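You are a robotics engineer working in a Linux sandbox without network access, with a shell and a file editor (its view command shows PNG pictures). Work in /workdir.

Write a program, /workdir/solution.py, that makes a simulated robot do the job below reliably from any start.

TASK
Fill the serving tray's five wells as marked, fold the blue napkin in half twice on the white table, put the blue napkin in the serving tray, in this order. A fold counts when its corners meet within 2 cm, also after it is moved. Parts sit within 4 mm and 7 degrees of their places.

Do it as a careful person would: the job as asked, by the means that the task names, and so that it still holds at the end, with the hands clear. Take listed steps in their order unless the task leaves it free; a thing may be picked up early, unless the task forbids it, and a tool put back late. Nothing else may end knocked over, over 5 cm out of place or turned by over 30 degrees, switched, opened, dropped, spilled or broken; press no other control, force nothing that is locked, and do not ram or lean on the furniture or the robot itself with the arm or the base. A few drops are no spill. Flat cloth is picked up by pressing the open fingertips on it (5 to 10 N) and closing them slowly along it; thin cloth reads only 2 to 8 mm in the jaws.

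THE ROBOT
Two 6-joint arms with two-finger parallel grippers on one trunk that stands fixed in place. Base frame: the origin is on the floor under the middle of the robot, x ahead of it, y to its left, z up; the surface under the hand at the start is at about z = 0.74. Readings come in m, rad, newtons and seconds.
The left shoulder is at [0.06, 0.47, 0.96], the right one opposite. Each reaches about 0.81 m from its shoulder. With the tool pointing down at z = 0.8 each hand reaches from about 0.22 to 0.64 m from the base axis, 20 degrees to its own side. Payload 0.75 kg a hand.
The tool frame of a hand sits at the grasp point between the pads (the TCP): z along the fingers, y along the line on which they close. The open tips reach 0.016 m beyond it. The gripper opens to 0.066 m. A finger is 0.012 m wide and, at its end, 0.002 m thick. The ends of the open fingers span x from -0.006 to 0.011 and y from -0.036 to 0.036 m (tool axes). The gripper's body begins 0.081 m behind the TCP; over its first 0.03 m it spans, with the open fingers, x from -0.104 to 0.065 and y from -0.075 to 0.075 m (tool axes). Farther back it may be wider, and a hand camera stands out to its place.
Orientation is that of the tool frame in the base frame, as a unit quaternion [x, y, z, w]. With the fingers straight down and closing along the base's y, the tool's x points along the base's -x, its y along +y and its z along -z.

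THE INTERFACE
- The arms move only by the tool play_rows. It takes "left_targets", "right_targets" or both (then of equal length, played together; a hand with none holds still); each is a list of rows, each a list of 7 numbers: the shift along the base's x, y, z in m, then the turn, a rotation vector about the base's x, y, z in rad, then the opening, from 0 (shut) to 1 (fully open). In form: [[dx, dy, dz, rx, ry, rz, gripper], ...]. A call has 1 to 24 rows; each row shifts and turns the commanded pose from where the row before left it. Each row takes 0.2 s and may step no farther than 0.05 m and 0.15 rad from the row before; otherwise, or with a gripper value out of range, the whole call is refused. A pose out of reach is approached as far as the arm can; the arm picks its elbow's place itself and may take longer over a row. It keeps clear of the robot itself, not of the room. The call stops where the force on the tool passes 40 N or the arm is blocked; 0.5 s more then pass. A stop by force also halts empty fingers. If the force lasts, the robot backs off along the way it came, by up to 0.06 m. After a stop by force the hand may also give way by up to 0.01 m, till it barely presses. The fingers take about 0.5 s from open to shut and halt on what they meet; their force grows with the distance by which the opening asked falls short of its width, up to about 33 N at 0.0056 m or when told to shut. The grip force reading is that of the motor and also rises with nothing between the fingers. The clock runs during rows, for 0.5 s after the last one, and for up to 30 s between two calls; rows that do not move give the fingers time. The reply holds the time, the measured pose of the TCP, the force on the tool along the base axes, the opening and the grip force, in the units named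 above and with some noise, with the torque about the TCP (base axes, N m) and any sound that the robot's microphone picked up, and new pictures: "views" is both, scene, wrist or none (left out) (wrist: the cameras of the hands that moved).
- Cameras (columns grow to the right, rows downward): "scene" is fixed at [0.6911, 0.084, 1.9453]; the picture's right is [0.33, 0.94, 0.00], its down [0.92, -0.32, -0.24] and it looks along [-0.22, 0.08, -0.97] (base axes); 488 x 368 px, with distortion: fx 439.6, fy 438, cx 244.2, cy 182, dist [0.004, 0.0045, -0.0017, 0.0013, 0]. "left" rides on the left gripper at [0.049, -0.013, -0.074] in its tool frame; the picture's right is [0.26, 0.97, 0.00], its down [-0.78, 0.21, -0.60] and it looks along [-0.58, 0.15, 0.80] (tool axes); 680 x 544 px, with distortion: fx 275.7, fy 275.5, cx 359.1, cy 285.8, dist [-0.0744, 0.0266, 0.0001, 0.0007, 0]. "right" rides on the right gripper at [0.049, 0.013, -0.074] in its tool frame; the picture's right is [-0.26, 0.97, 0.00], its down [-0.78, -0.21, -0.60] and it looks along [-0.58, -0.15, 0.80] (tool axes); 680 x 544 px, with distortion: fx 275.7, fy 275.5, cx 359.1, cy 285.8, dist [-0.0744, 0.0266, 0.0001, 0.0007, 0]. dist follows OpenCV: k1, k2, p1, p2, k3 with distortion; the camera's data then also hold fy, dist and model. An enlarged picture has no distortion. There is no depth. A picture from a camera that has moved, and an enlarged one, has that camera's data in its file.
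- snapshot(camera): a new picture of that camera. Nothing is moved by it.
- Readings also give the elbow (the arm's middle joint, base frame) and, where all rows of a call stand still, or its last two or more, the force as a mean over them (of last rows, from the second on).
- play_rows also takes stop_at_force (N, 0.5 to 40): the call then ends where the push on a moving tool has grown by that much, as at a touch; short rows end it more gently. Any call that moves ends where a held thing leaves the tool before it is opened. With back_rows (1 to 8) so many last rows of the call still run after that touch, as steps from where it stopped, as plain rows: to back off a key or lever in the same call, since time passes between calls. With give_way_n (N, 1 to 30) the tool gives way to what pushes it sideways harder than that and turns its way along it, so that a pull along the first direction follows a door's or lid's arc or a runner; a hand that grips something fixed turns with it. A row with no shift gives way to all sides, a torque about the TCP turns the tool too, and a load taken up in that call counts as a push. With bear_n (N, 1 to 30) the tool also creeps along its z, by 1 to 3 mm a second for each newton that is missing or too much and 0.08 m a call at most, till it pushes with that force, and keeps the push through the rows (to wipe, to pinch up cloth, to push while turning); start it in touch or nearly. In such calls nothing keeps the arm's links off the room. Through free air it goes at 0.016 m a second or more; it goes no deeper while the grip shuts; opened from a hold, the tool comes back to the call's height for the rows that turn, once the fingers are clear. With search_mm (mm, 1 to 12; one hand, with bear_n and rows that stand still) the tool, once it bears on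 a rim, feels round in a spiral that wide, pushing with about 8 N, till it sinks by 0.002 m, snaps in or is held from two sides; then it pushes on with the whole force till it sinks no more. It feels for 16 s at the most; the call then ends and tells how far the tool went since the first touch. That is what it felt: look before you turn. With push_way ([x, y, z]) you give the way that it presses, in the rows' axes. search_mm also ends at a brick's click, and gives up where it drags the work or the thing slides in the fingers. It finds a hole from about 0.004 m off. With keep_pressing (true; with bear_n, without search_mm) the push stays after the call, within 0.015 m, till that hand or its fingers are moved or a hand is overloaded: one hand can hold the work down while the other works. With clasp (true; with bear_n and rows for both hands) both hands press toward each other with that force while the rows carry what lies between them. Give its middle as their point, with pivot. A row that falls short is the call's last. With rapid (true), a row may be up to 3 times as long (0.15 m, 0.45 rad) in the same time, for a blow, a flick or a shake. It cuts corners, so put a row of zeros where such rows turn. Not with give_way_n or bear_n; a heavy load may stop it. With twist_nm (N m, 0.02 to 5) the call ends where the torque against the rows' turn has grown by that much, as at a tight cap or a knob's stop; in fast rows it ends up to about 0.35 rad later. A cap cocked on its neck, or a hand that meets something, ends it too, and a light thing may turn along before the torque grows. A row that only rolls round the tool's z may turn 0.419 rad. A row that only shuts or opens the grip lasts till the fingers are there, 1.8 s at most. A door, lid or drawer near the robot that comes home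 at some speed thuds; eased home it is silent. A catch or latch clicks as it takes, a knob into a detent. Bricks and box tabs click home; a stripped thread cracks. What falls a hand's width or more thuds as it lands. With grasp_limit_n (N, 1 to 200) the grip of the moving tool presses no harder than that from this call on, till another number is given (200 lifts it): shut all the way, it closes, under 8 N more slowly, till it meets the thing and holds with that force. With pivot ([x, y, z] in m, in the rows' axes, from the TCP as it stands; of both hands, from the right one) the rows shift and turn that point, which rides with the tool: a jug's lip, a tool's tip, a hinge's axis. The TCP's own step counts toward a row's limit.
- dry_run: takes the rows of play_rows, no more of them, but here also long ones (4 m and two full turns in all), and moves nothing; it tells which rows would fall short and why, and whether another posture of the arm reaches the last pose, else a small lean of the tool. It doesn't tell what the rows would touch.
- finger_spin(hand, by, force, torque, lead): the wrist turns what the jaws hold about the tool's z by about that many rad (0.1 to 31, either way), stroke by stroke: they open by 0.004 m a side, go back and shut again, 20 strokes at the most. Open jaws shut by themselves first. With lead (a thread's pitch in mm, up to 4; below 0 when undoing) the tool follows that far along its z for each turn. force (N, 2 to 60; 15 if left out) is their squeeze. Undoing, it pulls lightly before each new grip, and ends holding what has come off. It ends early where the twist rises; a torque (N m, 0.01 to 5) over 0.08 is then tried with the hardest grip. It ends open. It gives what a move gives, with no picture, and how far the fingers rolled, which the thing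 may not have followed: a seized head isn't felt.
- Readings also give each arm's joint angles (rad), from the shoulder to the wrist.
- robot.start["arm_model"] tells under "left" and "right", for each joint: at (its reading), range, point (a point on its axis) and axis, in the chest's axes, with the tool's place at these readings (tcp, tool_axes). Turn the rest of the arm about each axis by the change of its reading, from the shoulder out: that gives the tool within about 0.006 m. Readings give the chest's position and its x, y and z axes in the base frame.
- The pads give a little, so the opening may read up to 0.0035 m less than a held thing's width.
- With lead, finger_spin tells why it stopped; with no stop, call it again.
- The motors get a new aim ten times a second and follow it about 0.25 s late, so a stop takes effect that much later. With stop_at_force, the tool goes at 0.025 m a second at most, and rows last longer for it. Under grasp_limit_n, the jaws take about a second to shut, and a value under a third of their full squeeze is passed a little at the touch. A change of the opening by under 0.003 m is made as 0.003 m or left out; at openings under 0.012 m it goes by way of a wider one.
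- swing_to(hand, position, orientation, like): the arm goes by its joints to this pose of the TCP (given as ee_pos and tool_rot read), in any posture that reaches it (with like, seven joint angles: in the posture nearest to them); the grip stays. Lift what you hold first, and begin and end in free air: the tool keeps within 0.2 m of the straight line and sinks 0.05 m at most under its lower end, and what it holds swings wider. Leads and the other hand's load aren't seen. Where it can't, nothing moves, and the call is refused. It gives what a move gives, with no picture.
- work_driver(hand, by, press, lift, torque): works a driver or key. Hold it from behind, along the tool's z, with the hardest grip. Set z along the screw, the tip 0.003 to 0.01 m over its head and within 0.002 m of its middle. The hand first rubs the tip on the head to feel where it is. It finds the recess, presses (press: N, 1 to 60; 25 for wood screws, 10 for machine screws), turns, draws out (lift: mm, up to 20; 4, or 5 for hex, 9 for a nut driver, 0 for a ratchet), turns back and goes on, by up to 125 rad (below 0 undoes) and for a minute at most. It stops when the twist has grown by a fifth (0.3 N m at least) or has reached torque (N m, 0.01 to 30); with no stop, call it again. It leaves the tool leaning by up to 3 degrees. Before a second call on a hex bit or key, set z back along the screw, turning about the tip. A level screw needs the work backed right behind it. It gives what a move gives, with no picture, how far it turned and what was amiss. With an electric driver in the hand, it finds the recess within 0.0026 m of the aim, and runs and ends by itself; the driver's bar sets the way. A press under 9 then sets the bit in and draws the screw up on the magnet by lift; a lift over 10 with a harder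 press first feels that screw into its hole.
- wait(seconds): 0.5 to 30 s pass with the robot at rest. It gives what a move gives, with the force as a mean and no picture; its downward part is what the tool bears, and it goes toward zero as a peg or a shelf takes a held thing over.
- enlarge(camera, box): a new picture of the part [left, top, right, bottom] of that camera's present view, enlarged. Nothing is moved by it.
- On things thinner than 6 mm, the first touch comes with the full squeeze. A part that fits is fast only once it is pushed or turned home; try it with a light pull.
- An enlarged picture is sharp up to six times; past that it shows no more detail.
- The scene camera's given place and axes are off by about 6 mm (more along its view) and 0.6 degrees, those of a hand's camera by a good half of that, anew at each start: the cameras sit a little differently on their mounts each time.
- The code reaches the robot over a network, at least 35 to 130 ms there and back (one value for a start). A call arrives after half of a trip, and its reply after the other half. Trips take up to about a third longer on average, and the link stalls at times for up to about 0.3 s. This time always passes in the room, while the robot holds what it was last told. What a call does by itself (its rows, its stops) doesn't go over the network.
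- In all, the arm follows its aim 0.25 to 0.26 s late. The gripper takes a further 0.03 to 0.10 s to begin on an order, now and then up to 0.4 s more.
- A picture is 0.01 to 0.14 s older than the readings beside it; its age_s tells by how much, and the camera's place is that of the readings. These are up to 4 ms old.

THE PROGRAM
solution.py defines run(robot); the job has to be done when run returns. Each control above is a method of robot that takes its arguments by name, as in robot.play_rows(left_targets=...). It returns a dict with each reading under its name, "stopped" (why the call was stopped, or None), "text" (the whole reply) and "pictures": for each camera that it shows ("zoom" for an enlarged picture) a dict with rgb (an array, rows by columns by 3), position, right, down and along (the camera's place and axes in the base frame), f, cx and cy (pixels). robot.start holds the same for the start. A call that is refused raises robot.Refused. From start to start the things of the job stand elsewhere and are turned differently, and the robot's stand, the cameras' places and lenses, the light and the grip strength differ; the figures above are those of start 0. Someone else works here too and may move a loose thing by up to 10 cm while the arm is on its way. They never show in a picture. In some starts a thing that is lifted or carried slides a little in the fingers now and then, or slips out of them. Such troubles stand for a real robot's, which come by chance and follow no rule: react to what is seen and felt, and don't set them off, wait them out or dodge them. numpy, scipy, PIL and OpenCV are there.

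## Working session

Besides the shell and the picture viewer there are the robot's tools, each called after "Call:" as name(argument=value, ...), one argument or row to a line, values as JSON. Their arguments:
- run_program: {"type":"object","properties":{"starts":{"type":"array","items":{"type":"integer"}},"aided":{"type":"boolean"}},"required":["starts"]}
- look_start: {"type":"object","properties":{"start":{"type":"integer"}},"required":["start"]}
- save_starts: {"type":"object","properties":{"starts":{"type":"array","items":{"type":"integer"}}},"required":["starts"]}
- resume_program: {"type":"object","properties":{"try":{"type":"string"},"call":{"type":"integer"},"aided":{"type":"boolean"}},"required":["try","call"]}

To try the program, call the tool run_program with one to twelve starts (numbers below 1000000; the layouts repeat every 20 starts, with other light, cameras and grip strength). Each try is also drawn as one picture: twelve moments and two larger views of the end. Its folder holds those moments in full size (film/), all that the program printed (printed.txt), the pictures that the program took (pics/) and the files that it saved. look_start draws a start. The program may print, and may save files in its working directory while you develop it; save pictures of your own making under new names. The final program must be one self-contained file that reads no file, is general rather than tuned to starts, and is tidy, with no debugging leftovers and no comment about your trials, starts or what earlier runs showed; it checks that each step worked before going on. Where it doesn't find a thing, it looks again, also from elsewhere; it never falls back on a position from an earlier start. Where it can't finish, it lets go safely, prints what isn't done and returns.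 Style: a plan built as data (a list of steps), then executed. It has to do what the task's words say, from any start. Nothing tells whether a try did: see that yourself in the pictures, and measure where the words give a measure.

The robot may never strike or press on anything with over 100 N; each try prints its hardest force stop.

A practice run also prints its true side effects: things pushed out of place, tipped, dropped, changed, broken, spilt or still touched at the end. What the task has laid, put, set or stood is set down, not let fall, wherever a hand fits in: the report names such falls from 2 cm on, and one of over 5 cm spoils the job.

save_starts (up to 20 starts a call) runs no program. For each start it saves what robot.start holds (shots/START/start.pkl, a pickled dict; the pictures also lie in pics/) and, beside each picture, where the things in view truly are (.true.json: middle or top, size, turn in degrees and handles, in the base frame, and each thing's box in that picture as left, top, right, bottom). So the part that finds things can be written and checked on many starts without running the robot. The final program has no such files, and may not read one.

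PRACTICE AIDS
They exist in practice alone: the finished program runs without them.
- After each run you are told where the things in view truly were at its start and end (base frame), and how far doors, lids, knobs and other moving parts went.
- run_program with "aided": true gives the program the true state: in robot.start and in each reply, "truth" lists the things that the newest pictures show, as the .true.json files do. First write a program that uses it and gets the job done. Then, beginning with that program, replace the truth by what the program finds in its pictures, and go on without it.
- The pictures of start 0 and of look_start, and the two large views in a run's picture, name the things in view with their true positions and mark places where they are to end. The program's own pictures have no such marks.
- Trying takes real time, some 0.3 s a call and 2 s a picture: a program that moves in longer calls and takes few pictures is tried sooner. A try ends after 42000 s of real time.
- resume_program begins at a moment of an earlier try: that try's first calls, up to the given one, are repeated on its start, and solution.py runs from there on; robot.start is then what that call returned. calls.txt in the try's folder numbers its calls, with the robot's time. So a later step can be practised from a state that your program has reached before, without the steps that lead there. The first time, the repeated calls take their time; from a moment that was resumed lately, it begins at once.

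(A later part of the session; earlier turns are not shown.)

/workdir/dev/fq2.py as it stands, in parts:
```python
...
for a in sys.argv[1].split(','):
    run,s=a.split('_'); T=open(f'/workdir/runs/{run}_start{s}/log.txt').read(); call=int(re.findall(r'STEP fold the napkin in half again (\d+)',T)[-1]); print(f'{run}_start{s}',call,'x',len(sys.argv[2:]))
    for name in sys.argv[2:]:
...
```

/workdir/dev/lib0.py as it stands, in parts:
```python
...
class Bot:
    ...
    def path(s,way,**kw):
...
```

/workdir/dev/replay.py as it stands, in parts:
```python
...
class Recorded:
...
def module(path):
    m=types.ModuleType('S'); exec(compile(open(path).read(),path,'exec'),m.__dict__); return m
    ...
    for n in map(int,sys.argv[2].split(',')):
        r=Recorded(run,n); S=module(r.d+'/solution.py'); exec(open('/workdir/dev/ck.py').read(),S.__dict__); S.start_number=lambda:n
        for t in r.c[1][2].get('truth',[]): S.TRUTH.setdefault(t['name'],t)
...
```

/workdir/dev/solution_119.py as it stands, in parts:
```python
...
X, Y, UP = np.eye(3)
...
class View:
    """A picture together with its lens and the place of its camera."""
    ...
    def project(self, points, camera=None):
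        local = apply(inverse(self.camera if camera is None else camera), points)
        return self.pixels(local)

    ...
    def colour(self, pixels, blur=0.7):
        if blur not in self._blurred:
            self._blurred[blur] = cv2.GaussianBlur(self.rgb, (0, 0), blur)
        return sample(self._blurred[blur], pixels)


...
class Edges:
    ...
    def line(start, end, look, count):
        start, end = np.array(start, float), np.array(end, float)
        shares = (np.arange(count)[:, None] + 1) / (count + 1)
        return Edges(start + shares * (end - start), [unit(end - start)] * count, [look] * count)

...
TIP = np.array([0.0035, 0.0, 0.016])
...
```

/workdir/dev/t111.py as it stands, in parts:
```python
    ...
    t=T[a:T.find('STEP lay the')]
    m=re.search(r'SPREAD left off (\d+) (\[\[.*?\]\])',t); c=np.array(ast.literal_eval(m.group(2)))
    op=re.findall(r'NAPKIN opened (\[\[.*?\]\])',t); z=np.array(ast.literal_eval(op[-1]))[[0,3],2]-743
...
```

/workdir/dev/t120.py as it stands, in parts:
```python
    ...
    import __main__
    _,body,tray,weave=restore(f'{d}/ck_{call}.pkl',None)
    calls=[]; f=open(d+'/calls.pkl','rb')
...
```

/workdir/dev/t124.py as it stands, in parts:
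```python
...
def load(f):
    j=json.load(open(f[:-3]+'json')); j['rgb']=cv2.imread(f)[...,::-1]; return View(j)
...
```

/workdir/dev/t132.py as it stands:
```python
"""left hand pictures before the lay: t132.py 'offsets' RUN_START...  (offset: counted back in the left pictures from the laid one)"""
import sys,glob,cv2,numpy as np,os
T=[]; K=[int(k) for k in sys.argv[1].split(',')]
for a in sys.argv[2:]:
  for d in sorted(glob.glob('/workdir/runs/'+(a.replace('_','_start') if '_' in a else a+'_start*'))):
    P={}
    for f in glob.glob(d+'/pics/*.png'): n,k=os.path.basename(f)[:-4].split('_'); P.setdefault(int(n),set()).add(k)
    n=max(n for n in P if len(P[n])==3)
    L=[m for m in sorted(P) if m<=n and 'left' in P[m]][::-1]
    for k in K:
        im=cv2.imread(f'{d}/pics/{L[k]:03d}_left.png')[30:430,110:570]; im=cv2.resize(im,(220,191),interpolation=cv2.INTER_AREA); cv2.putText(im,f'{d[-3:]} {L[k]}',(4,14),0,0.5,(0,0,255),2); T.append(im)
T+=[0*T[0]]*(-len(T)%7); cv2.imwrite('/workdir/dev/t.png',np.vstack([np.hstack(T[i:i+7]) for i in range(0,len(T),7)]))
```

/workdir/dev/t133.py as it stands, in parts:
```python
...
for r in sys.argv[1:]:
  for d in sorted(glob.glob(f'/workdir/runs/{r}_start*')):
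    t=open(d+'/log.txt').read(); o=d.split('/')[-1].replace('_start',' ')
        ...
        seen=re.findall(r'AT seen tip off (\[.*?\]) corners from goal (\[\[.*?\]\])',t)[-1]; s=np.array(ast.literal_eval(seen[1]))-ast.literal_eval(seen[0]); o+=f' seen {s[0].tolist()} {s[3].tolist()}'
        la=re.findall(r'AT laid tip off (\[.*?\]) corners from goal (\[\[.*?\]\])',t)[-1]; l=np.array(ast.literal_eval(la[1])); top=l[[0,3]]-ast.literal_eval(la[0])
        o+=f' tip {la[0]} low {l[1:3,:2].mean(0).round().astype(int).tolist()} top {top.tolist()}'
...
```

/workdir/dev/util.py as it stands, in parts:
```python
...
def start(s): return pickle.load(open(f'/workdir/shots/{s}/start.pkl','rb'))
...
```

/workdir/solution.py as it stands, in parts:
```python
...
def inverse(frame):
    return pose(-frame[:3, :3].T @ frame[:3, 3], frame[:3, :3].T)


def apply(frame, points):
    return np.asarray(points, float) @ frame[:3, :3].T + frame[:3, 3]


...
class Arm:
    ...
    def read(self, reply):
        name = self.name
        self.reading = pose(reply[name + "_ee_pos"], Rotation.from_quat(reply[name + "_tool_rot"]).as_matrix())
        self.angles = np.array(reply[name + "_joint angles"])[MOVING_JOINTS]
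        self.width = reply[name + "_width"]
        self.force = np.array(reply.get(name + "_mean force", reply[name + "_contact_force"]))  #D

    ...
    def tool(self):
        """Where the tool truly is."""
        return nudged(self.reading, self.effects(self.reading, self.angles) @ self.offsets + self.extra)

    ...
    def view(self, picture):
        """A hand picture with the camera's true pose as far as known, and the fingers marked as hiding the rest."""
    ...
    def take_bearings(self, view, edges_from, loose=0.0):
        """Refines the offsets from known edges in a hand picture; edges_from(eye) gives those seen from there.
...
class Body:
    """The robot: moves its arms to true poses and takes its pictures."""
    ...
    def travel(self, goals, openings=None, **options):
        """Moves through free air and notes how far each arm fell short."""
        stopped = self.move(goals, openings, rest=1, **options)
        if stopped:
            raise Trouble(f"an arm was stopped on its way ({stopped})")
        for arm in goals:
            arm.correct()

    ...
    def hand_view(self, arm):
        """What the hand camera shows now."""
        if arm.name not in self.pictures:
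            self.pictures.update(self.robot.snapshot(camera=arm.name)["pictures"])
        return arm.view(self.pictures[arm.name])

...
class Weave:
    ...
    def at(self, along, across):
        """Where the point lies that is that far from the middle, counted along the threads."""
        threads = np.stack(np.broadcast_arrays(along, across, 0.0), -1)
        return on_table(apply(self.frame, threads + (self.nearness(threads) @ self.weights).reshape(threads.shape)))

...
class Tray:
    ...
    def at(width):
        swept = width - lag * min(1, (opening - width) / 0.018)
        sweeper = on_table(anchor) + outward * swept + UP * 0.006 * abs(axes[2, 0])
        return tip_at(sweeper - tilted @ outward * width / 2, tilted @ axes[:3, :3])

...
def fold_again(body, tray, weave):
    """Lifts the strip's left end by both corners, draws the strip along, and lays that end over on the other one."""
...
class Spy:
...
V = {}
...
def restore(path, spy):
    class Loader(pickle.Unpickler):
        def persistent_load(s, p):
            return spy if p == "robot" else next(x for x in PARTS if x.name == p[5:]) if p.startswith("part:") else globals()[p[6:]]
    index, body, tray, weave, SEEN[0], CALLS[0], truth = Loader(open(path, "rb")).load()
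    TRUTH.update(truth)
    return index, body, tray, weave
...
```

```bash
cd /workdir && python3 dev/t132.py 5,4,3,2,1,0 122_557 122_562 122_554 120_562 && python3 - <<'P'
import cv2,numpy as np
im=cv2.imread('/workdir/dev/t.png'); T=[im[r*191:(r+1)*191,c*220:(c+1)*220] for r in range(im.shape[0]//191) for c in range(7)][:24]
cv2.imwrite('/workdir/dev/t.png',np.vstack([np.hstack(T[i:i+6]) for i in range(0,24,6)]))
P
grep -A14 "AT drawn" runs/122_start557/log.txt | cut -c1-200; grep -A12 "AT laid" runs/122_start557/log.txt | tail -6 | cut -c1-200; grep -n -A32 "^def park" src/*.py | cut -d- -f3-; grep -n -A22 "^def stand_down" src/*.py | cut -d- -f3-
```

```text
AT drawn tip off [-41, 219, 187] corners from goal [[-3, 240, 202], [0, 3, 1], [-1, 0, 1], [-16, 238, 204]] top 0.944 w 1.8
    yaw 8.12083890129677 0.8527154523812004
[150] t=290.9 (563) | r [387.8 -31.7 820.7] e[ 3.9 -8.6 -6.7] F[ 4.  8. -5.] w2.2 | l [503.   16.6 821.6] e[ 0.3  0.6 -0.5] F[-10.   9.   2.] w1.8 
    hands 50 [-115, -35, -3] [-144.  -34.   27.] [-65.  18.  79.]
[151] t=292.3 (570) | r [388.5 -47.4 808.2] e[ 1.6 -1.6 -0.3] F[ 4.  7. -6.] w2.2 | l [505.5  -9.6 799.5] e[-0.5 -0.3  1.2] F[-10.  10.   2.] w1.8 
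    hands 38 [-117, -25, 7] [-153.  -34.   35.] [-84.  15.  96.]
[152] t=294.0 (579) | r [392.4 -74.4 782.7] e[ 2.2 -2.9  0.4] F[1. 2. 4.] w2.2 | l [510.8 -38.7 769.8] e[ 0.7 -0.7  3.5] F[-10.  11.   5.] w1.8 
    hands 36 [-119, -23, 11] [-156.  -36.   40.] [-114.   15.  125.]
AT laid tip off [-30, 33, 17] corners from goal [[2, 49, 42], [2, 3, 1], [1, -1, 1], [-12, 45, 42]] top 0.782 w 1.8
[153] t=295.4 (585) | r [405.7 -93.5 779. ] e[-0.6 -2.6 -4.6] F[ 4.  7. -6.] w43.7 
    NAPKIN opened [[550, -20, 783], [557, -64, 741], [556, -68, 741], [537, -25, 782]] 0.783 0.25 d03 d12 d01 d23 d02 d13 14 4 61 62 64 60
[154] t=297.8 (595) | r [ 416.7 -144.8  848.1] e[ 3.  -6.6 -6.1] F[ 2.  2. -3.] w43.7 
[155] t=301.1 (606) | r [ 246.1 -510.5  995.3] e[  6.1 -10.5  -4.5] F[ 1. -0. -4.] w43.7 
[156] t=302.5 (611) | l [513.3 -56.7 780.6] e[ 0.8  1.9 -2.7] F[-13.  13.   3.] w46.5 
    NAPKIN opened [[568, -80, 741], [557, -64, 741], [557, -68, 741], [558, -84, 741]] 0.764 0.27 d03 d12 d01 d23 d02 d13 11 4 19 16 16 20
[157] t=304.7 (613) | l [518.5 -99.8 855.9] e[ 1.3  1.2 -4.3] F[ 12. -10.  -6.] w46.5 
SPREAD left off 20 [[9, -16, 1], [0, 2, 1], [0, -2, 1], [-2, -18, 1]] at [554, -73] top 0.764 0.27
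[158] t=306.7 (615) | l [477.6 147.6 939.7] e[ 1.6  1.2 -1.2] F[ 9. -5. -2.] w46.5 
[159] t=310.2 (617) | l [ 360.9  250.2 1000.2] e[0.8 0.2 0.2] F[ 7. -5.  2.] w46.5 
[160] t=314.1 (619) | l [ 241.   560.3 1000.6] e[1.  0.3 0.6] F[-1. -1. -2.] w46.5 | r [ 240.3 -501.2  998.9] e[ 0.3 -1.4 -1. ] F[ 5. -3.  2.] w43.7 
    square [187, 184]
src/e_fill.py:41:def parked(arm, place):
    return pose(PARKS[arm.name][place], pointing_down(-0.3 * arm.hand))


src/e_fill.py:45:def park(body, arms, place=0):
    """Takes the hands out of the scene camera's way."""
    body.travel({arm: [cruising(arm, arm.tool), parked(arm, place)] for arm in arms})


def unwind(body, arm):
    """If the forearm is rolled far round, raises the hand with its wrist as it is and swings it out of the way."""
    if abs(arm.angles[3]) > 1.4:
        angles, tip = arm.angles_for(arm.aim), apply(arm.aim, TIP)
        body.play({arm: arm.wrist_way(angles, angles[3:], np.linspace(tip, [*tip[:2], CRUISE_Z + 0.04], 6))})
        body.swing(arm, arm.reading_for(parked(arm, 0), 1), 1)


def stand_down(body):
    """Sets down what the hands hold, lets go, and takes them away."""
    holders = {arm: 0.0 for arm in body.arms.values() if arm.opening == 0 and arm.width > THINNEST_HOLD}
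    for _ in range(3 if holders else 0):
        body.grip(holders, rows=24, bear_n=2, push_way=DOWN)
    for arm in holders:
        body.grip({arm: min(FULL_OPENING, arm.width + 0.02)}, rows=4)
        body.move({arm: raised(arm.tool, 0.1)}, step=0.02)


class Tray:
    """Where the tray stands and where the top of each part is; the parts' frames are kept in the tray's frame."""

    def __init__(self):
        self.frame, self.tops, self.seated, self.mistakes = np.eye(4), {}, set(), []

    def top(self, part):
        return self.frame @ self.tops[part]

    def seat(self, part):
src/e_fill.py:58:def stand_down(body):
    """Sets down what the hands hold, lets go, and takes them away."""
    holders = {arm: 0.0 for arm in body.arms.values() if arm.opening == 0 and arm.width > THINNEST_HOLD}
    for _ in range(3 if holders else 0):
        body.grip(holders, rows=24, bear_n=2, push_way=DOWN)
    for arm in holders:
        body.grip({arm: min(FULL_OPENING, arm.width + 0.02)}, rows=4)
        body.move({arm: raised(arm.tool, 0.1)}, step=0.02)


class Tray:
    """Where the tray stands and where the top of each part is; the parts' frames are kept in the tray's frame."""

    def __init__(self):
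        self.frame, self.tops, self.seated, self.mistakes = np.eye(4), {}, set(), []

    def top(self, part):
        return self.frame @ self.tops[part]

    def seat(self, part):
        """Where the part's top is when it stands in its well."""
        return self.frame @ pose([part.well_x, WELL_Y, WELL_FLOOR + part.height])
```

View /workdir/dev/t.png

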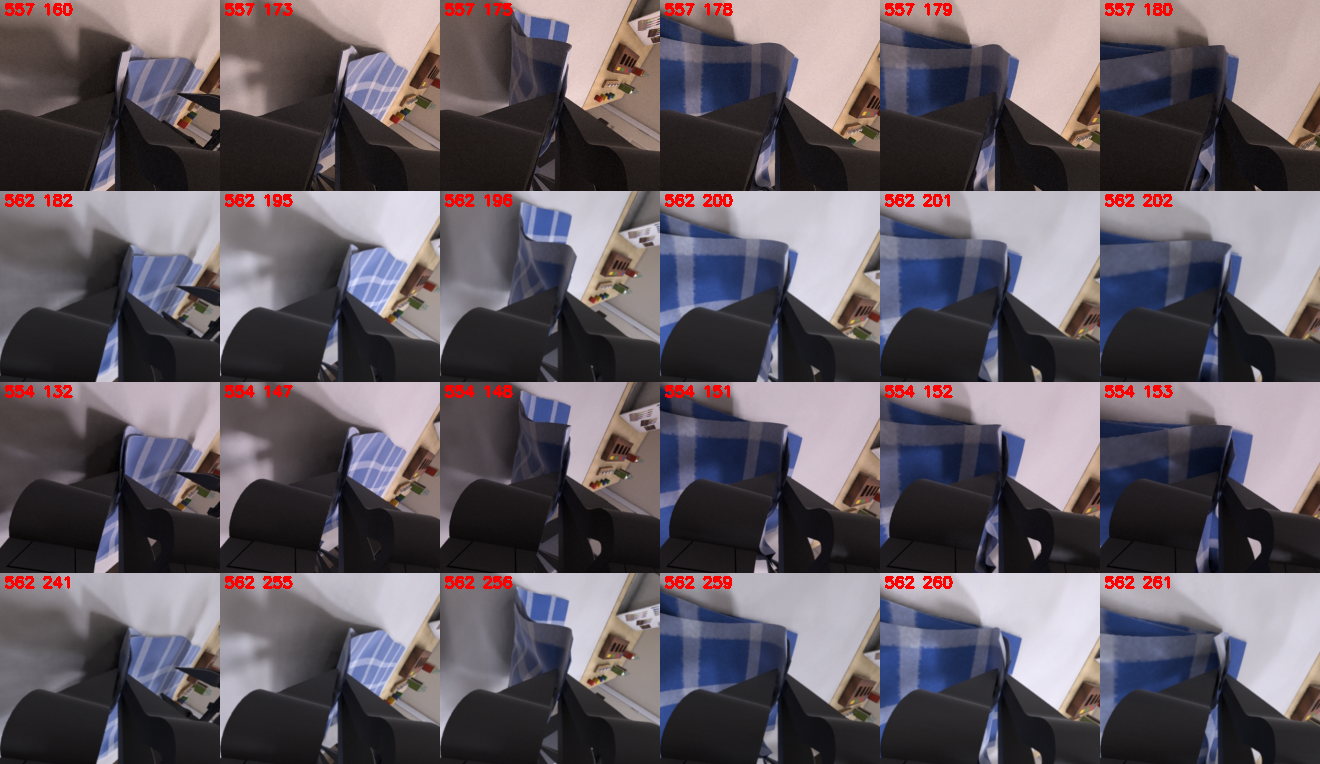

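```bash
cd /workdir && python3 - <<'P'
import glob,cv2,numpy as np,os,json,pickle
from scipy.spatial.transform import Rotation as Ro
st=pickle.load(open('runs/122_start574/start.pkl','rb')); print(np.degrees(st['arm_model']['right']['range']).round().tolist())
T=[]
for a in ['119_start554','120_start564','122_start574','120_start560','120_start563','122_start557']:
    d='runs/'+a; P={}
    for f in glob.glob(d+'/pics/*.png'): n,k=os.path.basename(f)[:-4].split('_'); P.setdefault(int(n),set()).add(k)
    N=sorted(n for n in P if len(P[n])==3)[-3:]; C=[]
    for n in N:
        R,L=[json.load(open(f'{d}/pics/{n:03d}_{k}.json')) for k in ('right','left')]
        print(a,n,'right cam',(1e3*np.array(R['position'])).round(),np.round(R['along'],2),'rel',(1e3*(np.array(R['position'])-L['position'])).round(), 'left along',np.round(L['along'],2))
        C.append(cv2.resize(cv2.imread(f'{d}/pics/{n:03d}_right.png')[40:400,140:580],(260,213),interpolation=cv2.INTER_AREA))
    cv2.putText(C[0],a,(4,14),0,0.5,(0,0,255),2); T.append(np.vstack(C))
cv2.imwrite('dev/t.png',np.hstack(T))
P
```

```text
[[-175.0, 175.0], [-104.0, 70.0], [0.0, 0.0], [2.0, 178.0], [-175.0, 175.0], [-105.0, 126.0], [-175.0, 175.0]]
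119_start554 176 right cam [294. -66. 841.] [ 0.87  0.45 -0.21] rel [-234. -149.  -36.] left along [-0.39 -0.71 -0.59]
119_start554 177 right cam [293. -85. 826.] [ 0.87  0.46 -0.2 ] rel [-237. -140.  -29.] left along [-0.37 -0.68 -0.63]
119_start554 178 right cam [ 298. -112.  800.] [ 0.86  0.46 -0.2 ] rel [-237. -139.  -25.] left along [-0.37 -0.68 -0.63]
120_start564 164 right cam [300. -52. 840.] [ 0.82  0.54 -0.18] rel [-234. -130.  -34.] left along [-0.38 -0.68 -0.63]
120_start564 165 right cam [298. -71. 825.] [ 0.81  0.56 -0.18] rel [-237. -116.  -30.] left along [-0.36 -0.65 -0.67]
120_start564 166 right cam [303. -98. 797.] [ 0.81  0.55 -0.19] rel [-239. -116.  -28.] left along [-0.35 -0.65 -0.67]
122_start574 217 right cam [315. -74. 844.] [ 0.84  0.49 -0.22] rel [-227. -161.  -32.] left along [-0.34 -0.73 -0.59]
122_start574 218 right cam [318. -94. 828.] [ 0.83  0.51 -0.21] rel [-230. -152.  -27.] left along [-0.34 -0.7  -0.63]
122_start574 219 right cam [ 321. -122.  801.] [ 0.83  0.5  -0.22] rel [-232. -153.  -24.] left along [-0.32 -0.71 -0.63]
120_start560 181 right cam [317. -71. 840.] [ 0.85  0.49 -0.2 ] rel [-224. -151.  -33.] left along [-0.41 -0.71 -0.57]
120_start560 182 right cam [318. -90. 825.] [ 0.85  0.49 -0.19] rel [-226. -142.  -28.] left along [-0.4  -0.68 -0.61]
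120_start560 183 right cam [ 321. -114.  797.] [ 0.85  0.49 -0.19] rel [-224. -141.  -22.] left along [-0.39 -0.69 -0.61]
120_start563 152 right cam [321. -67. 841.] [ 0.88  0.43 -0.21] rel [-205. -147.  -34.] left along [-0.42 -0.64 -0.64]
120_start563 153 right cam [326. -82. 829.] [ 0.88  0.45 -0.18] rel [-204. -137.  -27.] left along [-0.4  -0.61 -0.68]
120_start563 154 right cam [ 330. -106.  801.] [ 0.87  0.45 -0.18] rel [-205. -131.  -23.] left along [-0.4  -0.61 -0.69]
122_start557 178 right cam [324. -70. 841.] [ 0.88  0.43 -0.21] rel [-213. -160.  -30.] left along [-0.37 -0.72 -0.58]
122_start557 179 right cam [326. -86. 828.] [ 0.87  0.45 -0.19] rel [-212. -147.  -25.] left along [-0.36 -0.7  -0.62]
122_start557 180 right cam [ 331. -112.  803.] [ 0.87  0.46 -0.17] rel [-213. -143.  -20.] left along [-0.36 -0.7  -0.62]
```

View /workdir/dev/t.png

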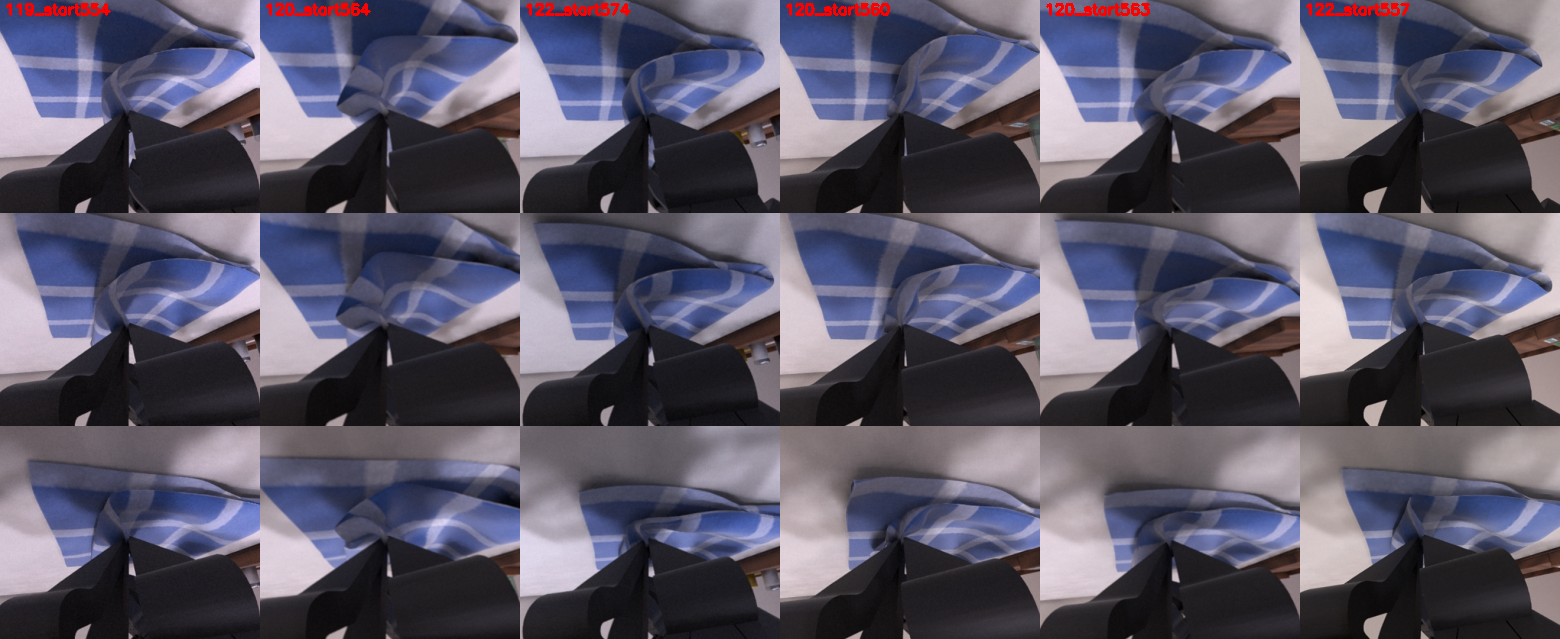

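```bash
cd /workdir && python3 - <<'P'
import glob,cv2,numpy as np,os,json,pickle
T=[]
for a in ['120_start564','119_start554','120_start560']:
    d='runs/'+a; P={}
    for f in glob.glob(d+'/pics/*.png'): n,k=os.path.basename(f)[:-4].split('_'); P.setdefault(int(n),set()).add(k)
    N=sorted(n for n in P if len(P[n])==3)[-3]; R=sorted(n for n in P if 'right' in P[n] and n<N)[-6:-1]; z=max(n for n in P if 'zoom' in P[n] and n<R[0]); print(a,R,z)
    C=[cv2.resize(cv2.imread(f'{d}/pics/{z:03d}_zoom.png'),(260,260),interpolation=cv2.INTER_AREA)]
    for n in R: C.append(cv2.resize(cv2.imread(f'{d}/pics/{n:03d}_right.png')[20:440,150:570],(260,260),interpolation=cv2.INTER_AREA))
    cv2.putText(C[0],a,(4,14),0,0.5,(0,0,255),2); T.append(np.hstack(C))
cv2.imwrite('dev/t.png',np.vstack(T))
P
```

```text
120_start564 [154, 156, 157, 159, 160] 153
119_start554 [166, 168, 169, 170, 172] 165
120_start560 [171, 173, 174, 175, 176] 170
```

View /workdir/dev/t.png

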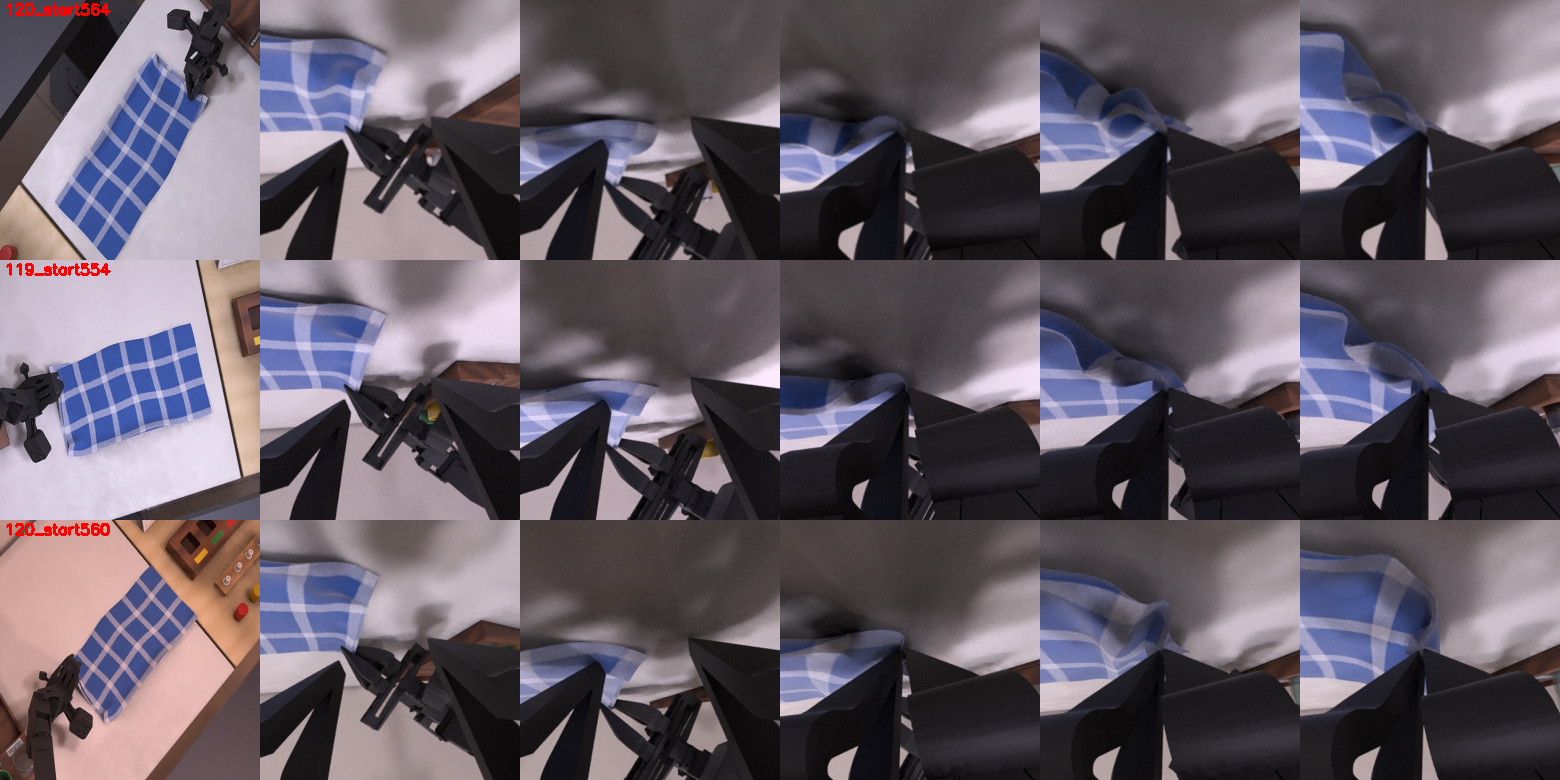

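```bash
cd /workdir && cat dev/calls.py; sed -n 1,252p src/a_geom.py | grep -n -E "^class |^def |    def " | tr '\n' ';'; sed -n '/^class View/,/^class Edges/p' src/a_geom.py; sed -n 1,40p src/e_fill.py
```

```text
import sys,pickle,numpy as np
def calls(run,s):
    f=open(f'/workdir/runs/{run}_start{s}/calls.pkl','rb'); out=[]
    while True:
        try: out.append(pickle.load(f))
        except EOFError: return out
def napkin(r):
    for t in r.get('truth') or []:
        if t['name']=='blue napkin': return np.array(t['own_corners'])*1e3
if __name__=='__main__':
    run=sys.argv[1]; lo,hi=map(int,sys.argv[3].split(':'))
    for s in sys.argv[2].split(','):
        c=calls(run,s); print('==',s)
        for i,(n,k,r) in list(enumerate(c,1))[lo:hi or None]:
            p=napkin(r)
            if p is not None and 'left_ee_pos' in r: print(i,(1e3*np.array(r['left_ee_pos'])-[0,0,740]).round().astype(int),round(r['left_width']*1e3,1),' '.join('%d,%d,%d'%tuple(q-[0,0,740]) for q in p))
20:def turn(vector):;24:def turn_vector(matrix):;28:def pose(position=(0, 0, 0), axes=None):;36:def inverse(frame):;40:def apply(frame, points):;44:def nudged(frame, step, pivot=None):;51:def gap(frame, other):;56:def unit(vectors):;60:def heading(vector):;64:def level(angle):;68:def wrap(angle):;72:def pointing_down(yaw, lean=0.0):;77:def grid(*axes):;83:class View:;86:    def __init__(self, picture):;99:    def project(self, points, camera=None):;103:    def pixels(self, local):;113:    def on_plane(self, pixels, height, camera=None):;120:    def sees(self, pixels, margin=3):;125:    def colour(self, pixels, blur=0.7):;131:def sample(image, pixels):;139:class Edges:;146:    def __init__(self, points=(), tangents=(), looks=()):;150:    def __len__(self):;153:    def __add__(self, other):;157: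    def __getitem__(self, index):;160:    def moved(self, frame):;164:    def line(start, end, look, count):;170:    def circle(middle, radius, look, count):;175:    def in_picture(self, view, camera):;182:def likeness(view, left, right, looks):;193:def locate_edges(view, edges, camera, radius):;211:class Fit:;218:    def __init__(self, view, edges_at, camera_at, guess, radii=(8, 5, 3, 3)):;223:            def misfit(y):;238:def best_camera(view, edges, camera, pivot, steps, width):;class View:
    """A picture together with its lens and the place of its camera."""

    def __init__(self, picture):
        self.rgb = np.asarray(picture["rgb"], np.float32)
        self.size = np.array(self.rgb.shape[1::-1])
        axes = np.stack([picture["right"], picture["down"], picture["along"]], 1)
        self.camera = pose(picture["position"], Rotation.from_matrix(axes).as_matrix())
        self.focal = np.array([picture["f"], picture.get("fy", picture["f"])])
        self.middle = np.array([picture["cx"], picture["cy"]])
        self.dist = np.array(picture.get("dist", np.zeros(5)), float)
        self.hidden = np.zeros(self.rgb.shape[:2], np.uint8)
        self.whites = np.percentile(self.rgb[::4, ::4], 95, axis=(0, 1))
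        self.white = self.whites[1]
        self._blurred = {}

    def project(self, points, camera=None):
        local = apply(inverse(self.camera if camera is None else camera), points)
        return self.pixels(local)

    def pixels(self, local):
        depth = np.maximum(local[..., 2], 0.3 * np.linalg.norm(local, axis=-1))
        x, y = local[..., 0] / depth, local[..., 1] / depth
        k1, k2, p1, p2, k3 = self.dist
        r = x * x + y * y
        gain = 1 + r * (k1 + r * (k2 + r * k3))
        bent = np.stack([x * gain + 2 * p1 * x * y + p2 * (r + 2 * x * x),
                         y * gain + p1 * (r + 2 * y * y) + 2 * p2 * x * y], -1)
        return bent * self.focal + self.middle

    def on_plane(self, pixels, height, camera=None):
        camera = self.camera if camera is None else camera
        flat = (np.asarray(pixels, float).reshape(-1, 1, 2) - self.middle) / self.focal
        flat = cv2.undistortPoints(flat, np.eye(3), self.dist).reshape(-1, 2)
        rays = np.c_[flat, np.ones(len(flat))] @ camera[:3, :3].T
        return camera[:3, 3] + rays * ((height - camera[2, 3]) / rays[:, 2:])

    def sees(self, pixels, margin=3):
        inside = ((pixels > margin) & (pixels < self.size - 1 - margin)).all(-1)
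        index = np.clip(pixels, 0, self.size - 1).astype(int)
        return inside & (self.hidden[index[..., 1], index[..., 0]] == 0)

    def colour(self, pixels, blur=0.7):
        if blur not in self._blurred:
            self._blurred[blur] = cv2.GaussianBlur(self.rgb, (0, 0), blur)
        return sample(self._blurred[blur], pixels)


def sample(image, pixels):
    """The image's values at these pixel positions, interpolated."""
    flat = np.asarray(pixels, np.float32).reshape(-1, 2)
    padded = np.pad(flat, ((0, -len(flat) % 1024 or 1024 * (len(flat) == 0)), (0, 0))).reshape(-1, 1024, 2)
    values = cv2.remap(image, padded, None, cv2.INTER_LINEAR, borderMode=cv2.BORDER_REPLICATE)
    return values.reshape(-1, *image.shape[2:])[:len(flat)].reshape(*np.shape(pixels)[:-1], *image.shape[2:])


class Edges:


# ---------------------------------------------------------------- filling the wells

DOWN = [0, 0, -1]
YAWS = np.radians(np.arange(0, 360, 12))
PAD = np.array([0.0025, 0.0, 0.0])
CRUISE_Z = TABLE_Z + 0.138
WELL_AIMS = ((0, 0), (0.001, -0.001), (0, 0), (-0.001, 0.001))
PARKS = {"left": ([0.24, 0.56, 1.0], [0.12, 0.70, 1.0]), "right": ([0.24, -0.50, 1.0], [0.12, -0.66, 1.0])}
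FURNITURE = np.array([[[-0.3, -0.7, 0.0], [0.19, 0.7, 0.84]], [[0.0, -1.0, 0.0], [1.2, 1.0, TABLE_Z]]])
HAND_BOXES = np.array([[[-0.026, -0.076, -0.098], [0.026, 0.076, -0.068]],
                       [[-0.106, -0.023, -0.135], [-0.03, 0.023, -0.092]],
                       [[0.02, -0.03, -0.088], [0.066, 0.03, -0.062]],
                       [[-0.03, -0.03, -0.23], [0.03, 0.03, -0.098]]])
HAND_POINTS = np.concatenate([grid(*np.linspace(low, high, 5).T) for low, high in HAND_BOXES])


class Cramped(Trouble):
    """There is no room for the hand at a part."""


def finger_points(opening):
    """Points on the fingers and in the space that they close on, in the tool's frame."""
    return np.array([(x, share * (opening / 2 + 0.003 + 0.34 * back), TIP[2] - back)
                     for back in np.arange(0, 0.085, 0.007)
                     for x in np.linspace(-0.002 - 0.35 * back, 0.009 + 0.2 * back, 3)
                     for share in np.linspace(-1, 1, 5)])


def hand_points(opening):
    """Points on the hand, in the tool's frame."""
    return np.r_[HAND_POINTS, finger_points(opening)]


def cruising(arm, tool):
    """This pose, raised if need be till the hand clears all that stands on the table."""
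    return arm.leaning(raised(tool, max(0.0, CRUISE_Z - tool[2, 3])), spare=0.008)
```

```bash
cd /workdir && cat > dev/t134.py <<'P'
"""replays the second fold offline and keeps the hand views of the lay-over: t134.py RUN"""
import sys,glob,pickle,os,re,ast,copy; sys.path.insert(0,'/workdir/dev')
import numpy as np, cv2
from replay import Recorded, module, Over
def one(d):
    run,n=d.split('/')[-1].split('_start'); n=int(n)
    r=Recorded(run,n); S=module(d+'/solution.py'); S.say=lambda *a:None; S.start_number=lambda:n; S.V.update({'lead':0.0,'side':0.0}); 
    log=open(d+'/log.txt').read(); v=re.findall(r'VARIANT (\{.*\})',log)
    if v: S.V.update(ast.literal_eval(v[0]))
    call=int(re.findall(r'STEP fold the napkin in half again (\d+)',log)[0]); spy=S.Spy(r)
    _,body,tray,weave=S.restore(f'{d}/ck_{call}.pkl',spy); r.i=call
    out=dict(run=run,n=n,stages=[]); last={}
    see=S.see_napkin
    def see2(b,h): last['cloth']=c=see(b,h); return c
    S.see_napkin=see2; travel=S.Body.travel
    def travel2(b,goals,openings=None,**o):
        travel(b,goals,openings,**o)
        if len(goals)==2 and o.get('views') in('both','wrist') and b.left.opening==0 and b.right.opening==0:
            st=dict(frame=weave.frame.copy(),corner=weave.at(S.HALF_SIDE,-S.HALF_SIDE),near=weave.at(0,-S.HALF_SIDE))
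            for arm in (b.left,b.right):
                v=b.hand_view(arm); st[arm.name]=dict(tool=arm.tool.copy(),camera=v.camera.copy(),angles=arm.angles.copy(),picture={k:x for k,x in b.pictures[arm.name].items()},hidden=v.hidden)
                if o['views']=='both':
                    a=copy.deepcopy(arm); e=last['cloth'].edges; loc=S.apply(S.inverse(weave.frame),e.points); e=e[(loc[:,1]<-0.07)&(loc[:,0]>0.005)]
                    msg=[]; S.note=lambda *x:msg.append(x); ok=a.take_bearings(a.view(b.pictures[arm.name]),lambda eye:e,0.002); S.note=lambda *x:None
                    st[arm.name]['fix']=(ok is not None,msg[0][2:5],(S.apply(a.tool,S.TIP)-S.apply(arm.tool,S.TIP))@weave.frame[:3,:3],None if ok is None else (S.apply(ok,st['near'])-st['near'])@weave.frame[:3,:3])
            out['stages'].append(st)
    S.Body.travel=travel2
    try: S.fold_again(body,tray,weave)
    except (Over,S.Trouble) as e: out['trouble']=repr(e)
    b=re.findall(r'SPREAD left off (\d+) (\[\[.*?\]\])',log); out['table']=np.array(ast.literal_eval(b[-1][1])) if b else None
    la=re.findall(r'AT laid tip off (\[.*?\]) corners from goal (\[\[.*?\]\])',log)[-1]; out['tip']=np.array(ast.literal_eval(la[0])); out['laid']=np.array(ast.literal_eval(la[1]))
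    pickle.dump(out,open(f'/workdir/dev/lay/{run}_{n}.pkl','wb'))
    print(run,n,out.get('trouble',''),round(r.worst,4),len(out['stages']),*[f"| {s['right']['fix'][0]:d} {s['right']['fix'][1]} {np.round(1e3*s['right']['fix'][2]).astype(int)}" for s in out['stages'][2:]],flush=True)
os.makedirs('/workdir/dev/lay',exist_ok=True)
from multiprocessing import Pool
with Pool(4) as p: p.map(one,[d for r in sys.argv[1:] for d in sorted(glob.glob(f'/workdir/runs/{r}_start*'))],1)
P
nproc; time python3 dev/t134.py 122 2>&1 | sed 's/np.float64//g' | tail -20
```

```text
2
122 554  0 5 | 1 (88, (0.69), (3.1)) [-1 -1  1] | 1 (71, (0.62), (1.8)) [-1  0  0] | 0 (16, (0.23), (0.8)) [0 0 0]
122 562  0 5 | 1 (81, (0.64), (2.1)) [-1  0  0] | 1 (66, (0.55), (2.0)) [-1  0  0] | 0 (24, (0.32), (2.1)) [0 0 0]
122 557  0 5 | 0 (62, (0.5), (3.5)) [0 0 0] | 0 (46, (0.42), (2.8)) [0 0 0] | 0 (13, (0.2), (1.8)) [0 0 0]
122 556  0 5 | 1 (76, (0.62), (1.3)) [-1  0 -1] | 1 (61, (0.53), (1.5)) [-1  0  0] | 0 (16, (0.27), (1.8)) [0 0 0]
122 574 Trouble("a pose is out of the arm's reach") 0 5 | 1 (80, (0.63), (2.7)) [-1  0  0] | 1 (56, (0.48), (0.4)) [0 0 0] | 0 (16, (0.23), (0.3)) [0 0 0]
122 564  0 5 | 1 (84, (0.68), (1.1)) [ 0  0 -1] | 1 (69, (0.62), (0.9)) [ 0  0 -1] | 0 (13, (0.19), (1.3)) [0 0 0]
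122 569  0 5 | 1 (86, (0.65), (0.8)) [0 0 0] | 1 (78, (0.64), (0.9)) [0 0 0] | 1 (29, (0.4), (1.2)) [0 0 0]
122 567  0 5 | 1 (85, (0.66), (1.7)) [-1  0  0] | 1 (69, (0.59), (1.7)) [-1 -1  0] | 0 (23, (0.31), (1.9)) [0 0 0]
real	0m11.758s
user	0m21.296s
sys	0m1.470s
```

```bash
cd /workdir && sed -i 's/lambda eye:e,0.002)/lambda eye:e,0.004)/; s/{np.round(1e3\*s\[.right.\]\[.fix.\]\[2\]).astype(int)}"/{np.round(1e3*s['"'right'"']['"'fix'"'][2]).astype(int)} {None if s['"'right'"']['"'fix'"'][3] is None else np.round(1e3*s['"'right'"']['"'fix'"'][3]).astype(int)[:2]}"/; s/for s in out\[.stages.\]\[2:\]/for s in out["stages"][2:4]/' dev/t134.py && python3 dev/t134.py 122 118 117 2>&1 | sed 's/np.float64//g' | sort
cat > dev/t135.py <<'P'
"""left views rectified along the held layer: t135.py STAGE"""
import sys,glob,pickle,runpy,cv2,numpy as np
m=runpy.run_path('/workdir/dev/solution_119.py'); globals().update({k:v for k,v in m.items() if not k.startswith('__')})
D=[pickle.load(open(f,'rb')) for f in sorted(glob.glob('/workdir/dev/lay/*.pkl'))]; D=[d for d in D if d['table'] is not None]
for d in D: d['tail']=d['tip'][1]-d['laid'][1:3,1].mean()-d['table'][[0,3],1].mean()
D.sort(key=lambda d:d['tail']); T=[]; k=int(sys.argv[1]); slope=np.radians(float(sys.argv[2]))
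for d in D:
    s=d['stages'][k]; v=View(s['left']['picture']); v.camera=s['left']['camera']; F=s['frame']; tip=apply(s['left']['tool'],TIP)
    xs,ss=np.mgrid[0.045:-0.01:-0.0005,0.085:-0.015:-0.0005]; u=F[:3,1]*np.cos(slope)-UP*np.sin(slope)
    im=v.colour(v.project(tip+xs[...,None]*F[:3,0]+ss[...,None]*u),0.5); im=np.clip(im*235/np.percentile(im,99),0,255).astype(np.uint8)[...,::-1].copy()
    for x in range(10,200,20): cv2.line(im,(x,105),(x,110),(0,0,255),1)
    cv2.line(im,(170,80),(170,110),(0,255,255),1); cv2.putText(im,f"{d['run']} {d['n']} {d['tail']:.0f}",(2,100),0,0.45,(0,255,0),1); T.append(im)
T+=[0*T[0]]*(-len(T)%7); cv2.imwrite('/workdir/dev/t.png',np.vstack([np.hstack(T[i:i+7]) for i in range(0,len(T),7)]))
P
python3 dev/t135.py 3 15
```

```text
117 301  0 5 | 1 (83, (0.65), (1.7)) [0 0 0] [0 3] | 1 (58, (0.51), (1.4)) [0 0 0] [0 2]
117 309  0 5 | 1 (83, (0.66), (0.3)) [ 0  0 -1] [0 0] | 1 (51, (0.44), (0.9)) [0 0 0] [2 0]
117 328  0 5 | 1 (86, (0.7), (0.4)) [ 0  0 -1] [1 0] | 1 (55, (0.51), (1.5)) [ 0  0 -1] [4 0]
117 345  0 5 | 1 (84, (0.67), (0.9)) [-1  0 -1] [1 0] | 1 (72, (0.63), (0.9)) [-1  0 -1] [ 2 -1]
117 354  0 5 | 1 (89, (0.69), (0.8)) [0 0 0] [0 0] | 1 (72, (0.6), (1.1)) [0 0 1] [1 0]
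117 357  0 5 | 0 (58, (0.46), (2.0)) [0 0 0] None | 1 (57, (0.48), (1.5)) [0 0 0] [3 1]
117 358  0 5 | 1 (84, (0.66), (0.9)) [0 0 0] [0 1] | 1 (60, (0.51), (0.9)) [0 0 0] [2 1]
117 370 Trouble('the wrist did not turn over') 0 5 | 1 (89, (0.69), (1.0)) [0 0 0] [1 1] | 1 (75, (0.66), (1.0)) [0 0 0] [1 1]
117 375  0 5 | 1 (71, (0.58), (1.0)) [0 0 0] [ 2 -2] | 1 (52, (0.44), (1.8)) [1 0 0] [ 2 -3]
117 528  0 5 | 1 (83, (0.66), (1.3)) [0 0 0] [2 1] | 1 (67, (0.58), (1.2)) [-1  0 -1] [2 0]
117 529  0 5 | 1 (88, (0.7), (1.4)) [0 0 0] [1 1] | 1 (74, (0.66), (1.1)) [ 0  0 -1] [2 1]
117 534  0 5 | 1 (83, (0.66), (0.4)) [0 0 0] [0 0] | 1 (63, (0.58), (0.4)) [0 0 0] [1 0]
118 301  0 5 | 1 (87, (0.69), (2.9)) [-1  0  0] [-1  4] | 0 (58, (0.5), (3.0)) [0 0 0] None
118 309  0 5 | 1 (84, (0.66), (1.2)) [ 0  0 -1] [0 1] | 1 (74, (0.64), (1.1)) [ 0  0 -1] [0 1]
118 328  0 5 | 1 (83, (0.66), (1.2)) [ 0  0 -1] [0 1] | 1 (71, (0.61), (1.2)) [ 0  0 -1] [0 1]
118 345  0 5 | 1 (87, (0.68), (1.3)) [-1 -1  0] [0 1] | 1 (74, (0.62), (1.3)) [-1 -1  0] [0 1]
118 354  0 5 | 1 (85, (0.66), (0.8)) [0 0 0] [1 1] | 1 (72, (0.61), (0.7)) [0 0 0] [0 1]
118 357  0 5 | 1 (72, (0.55), (1.5)) [0 0 0] [0 2] | 1 (46, (0.38), (2.0)) [0 0 0] [2 2]
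118 358  0 5 | 1 (85, (0.67), (0.7)) [ 0  0 -1] [0 0] | 1 (73, (0.61), (0.9)) [0 0 0] [0 1]
118 370  0 5 | 1 (80, (0.65), (0.9)) [0 0 0] [0 1] | 1 (51, (0.45), (1.8)) [0 0 0] [5 0]
118 375  0 5 | 1 (89, (0.7), (1.1)) [0 0 0] [0 1] | 1 (74, (0.63), (1.2)) [0 0 0] [1 1]
118 528  0 5 | 1 (98, (0.76), (1.3)) [-1  0  0] [1 1] | 1 (85, (0.73), (1.2)) [-1  0  0] [1 1]
118 529  0 5 | 1 (95, (0.75), (1.4)) [0 0 0] [0 1] | 1 (77, (0.64), (1.5)) [-1  0  0] [0 1]
118 534  0 5 | 1 (81, (0.65), (1.7)) [ 0  0 -1] [0 2] | 1 (62, (0.54), (1.8)) [0 0 0] [0 3]
122 554  0 5 | 1 (89, (0.7), (2.2)) [-1  0  0] [0 3] | 1 (74, (0.64), (1.3)) [0 0 0] [0 1]
122 556  0 5 | 1 (77, (0.63), (0.9)) [-1  0 -1] [1 1] | 1 (60, (0.52), (1.3)) [-1  0  0] [3 0]
122 557  0 5 | 1 (79, (0.64), (3.2)) [-1  0  0] [0 5] | 0 (61, (0.55), (2.7)) [0 0 0] None
122 562  0 5 | 1 (83, (0.65), (1.4)) [-1  0 -1] [0 2] | 1 (66, (0.55), (1.4)) [-1  0 -1] [1 2]
122 564  0 5 | 1 (83, (0.66), (0.8)) [ 0  0 -1] [0 1] | 1 (69, (0.62), (0.8)) [ 0  0 -1] [0 1]
122 567  0 5 | 1 (76, (0.59), (1.5)) [-1  0  0] [2 1] | 1 (58, (0.5), (1.7)) [0 0 0] [3 2]
122 569  0 5 | 1 (86, (0.65), (0.6)) [0 0 0] [0 0] | 1 (78, (0.64), (0.7)) [0 0 0] [0 0]
122 574 Trouble("a pose is out of the arm's reach") 0 5 | 1 (82, (0.65), (2.1)) [0 0 0] [-1  3] | 1 (57, (0.49), (0.3)) [0 0 0] [ 1 -1]
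```

View /workdir/dev/t.png

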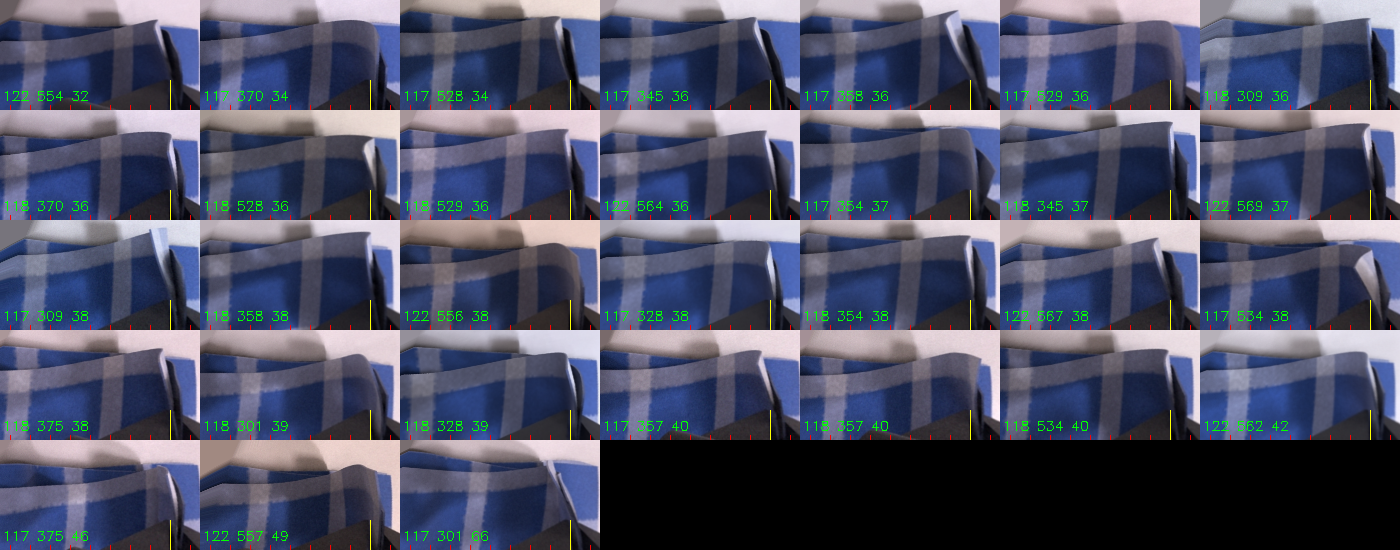

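Call:
save_starts(
  starts=[548,549,550,551,552,553,555,558,559,560,561,563,565,566,568],
)

```text
shots/548: start.pkl, pics/000_scene.true.json, pics/000_right.true.json, pics/000_left.true.json
shots/549: start.pkl, pics/000_scene.true.json, pics/000_right.true.json, pics/000_left.true.json
shots/550: start.pkl, pics/000_scene.true.json, pics/000_right.true.json, pics/000_left.true.json
shots/551: start.pkl, pics/000_scene.true.json, pics/000_right.true.json, pics/000_left.true.json
shots/552: start.pkl, pics/000_scene.true.json, pics/000_right.true.json, pics/000_left.true.json
shots/553: start.pkl, pics/000_scene.true.json, pics/000_right.true.json, pics/000_left.true.json
shots/555: start.pkl, pics/000_scene.true.json, pics/000_right.true.json, pics/000_left.true.json
shots/558: start.pkl, pics/000_scene.true.json, pics/000_right.true.json, pics/000_left.true.json
shots/559: start.pkl, pics/000_scene.true.json, pics/000_right.true.json, pics/000_left.true.json
shots/560: start.pkl, pics/000_scene.true.json, pics/000_right.true.json, pics/000_left.true.json
shots/561: start.pkl, pics/000_scene.true.json, pics/000_right.true.json, pics/000_left.true.json
shots/563: start.pkl, pics/000_scene.true.json, pics/000_right.true.json, pics/000_left.true.json
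shots/565: start.pkl, pics/000_scene.true.json, pics/000_right.true.json, pics/000_left.true.json
shots/566: start.pkl, pics/000_scene.true.json, pics/000_right.true.json, pics/000_left.true.json
shots/568: start.pkl, pics/000_scene.true.json, pics/000_right.true.json, pics/000_left.true.json
```

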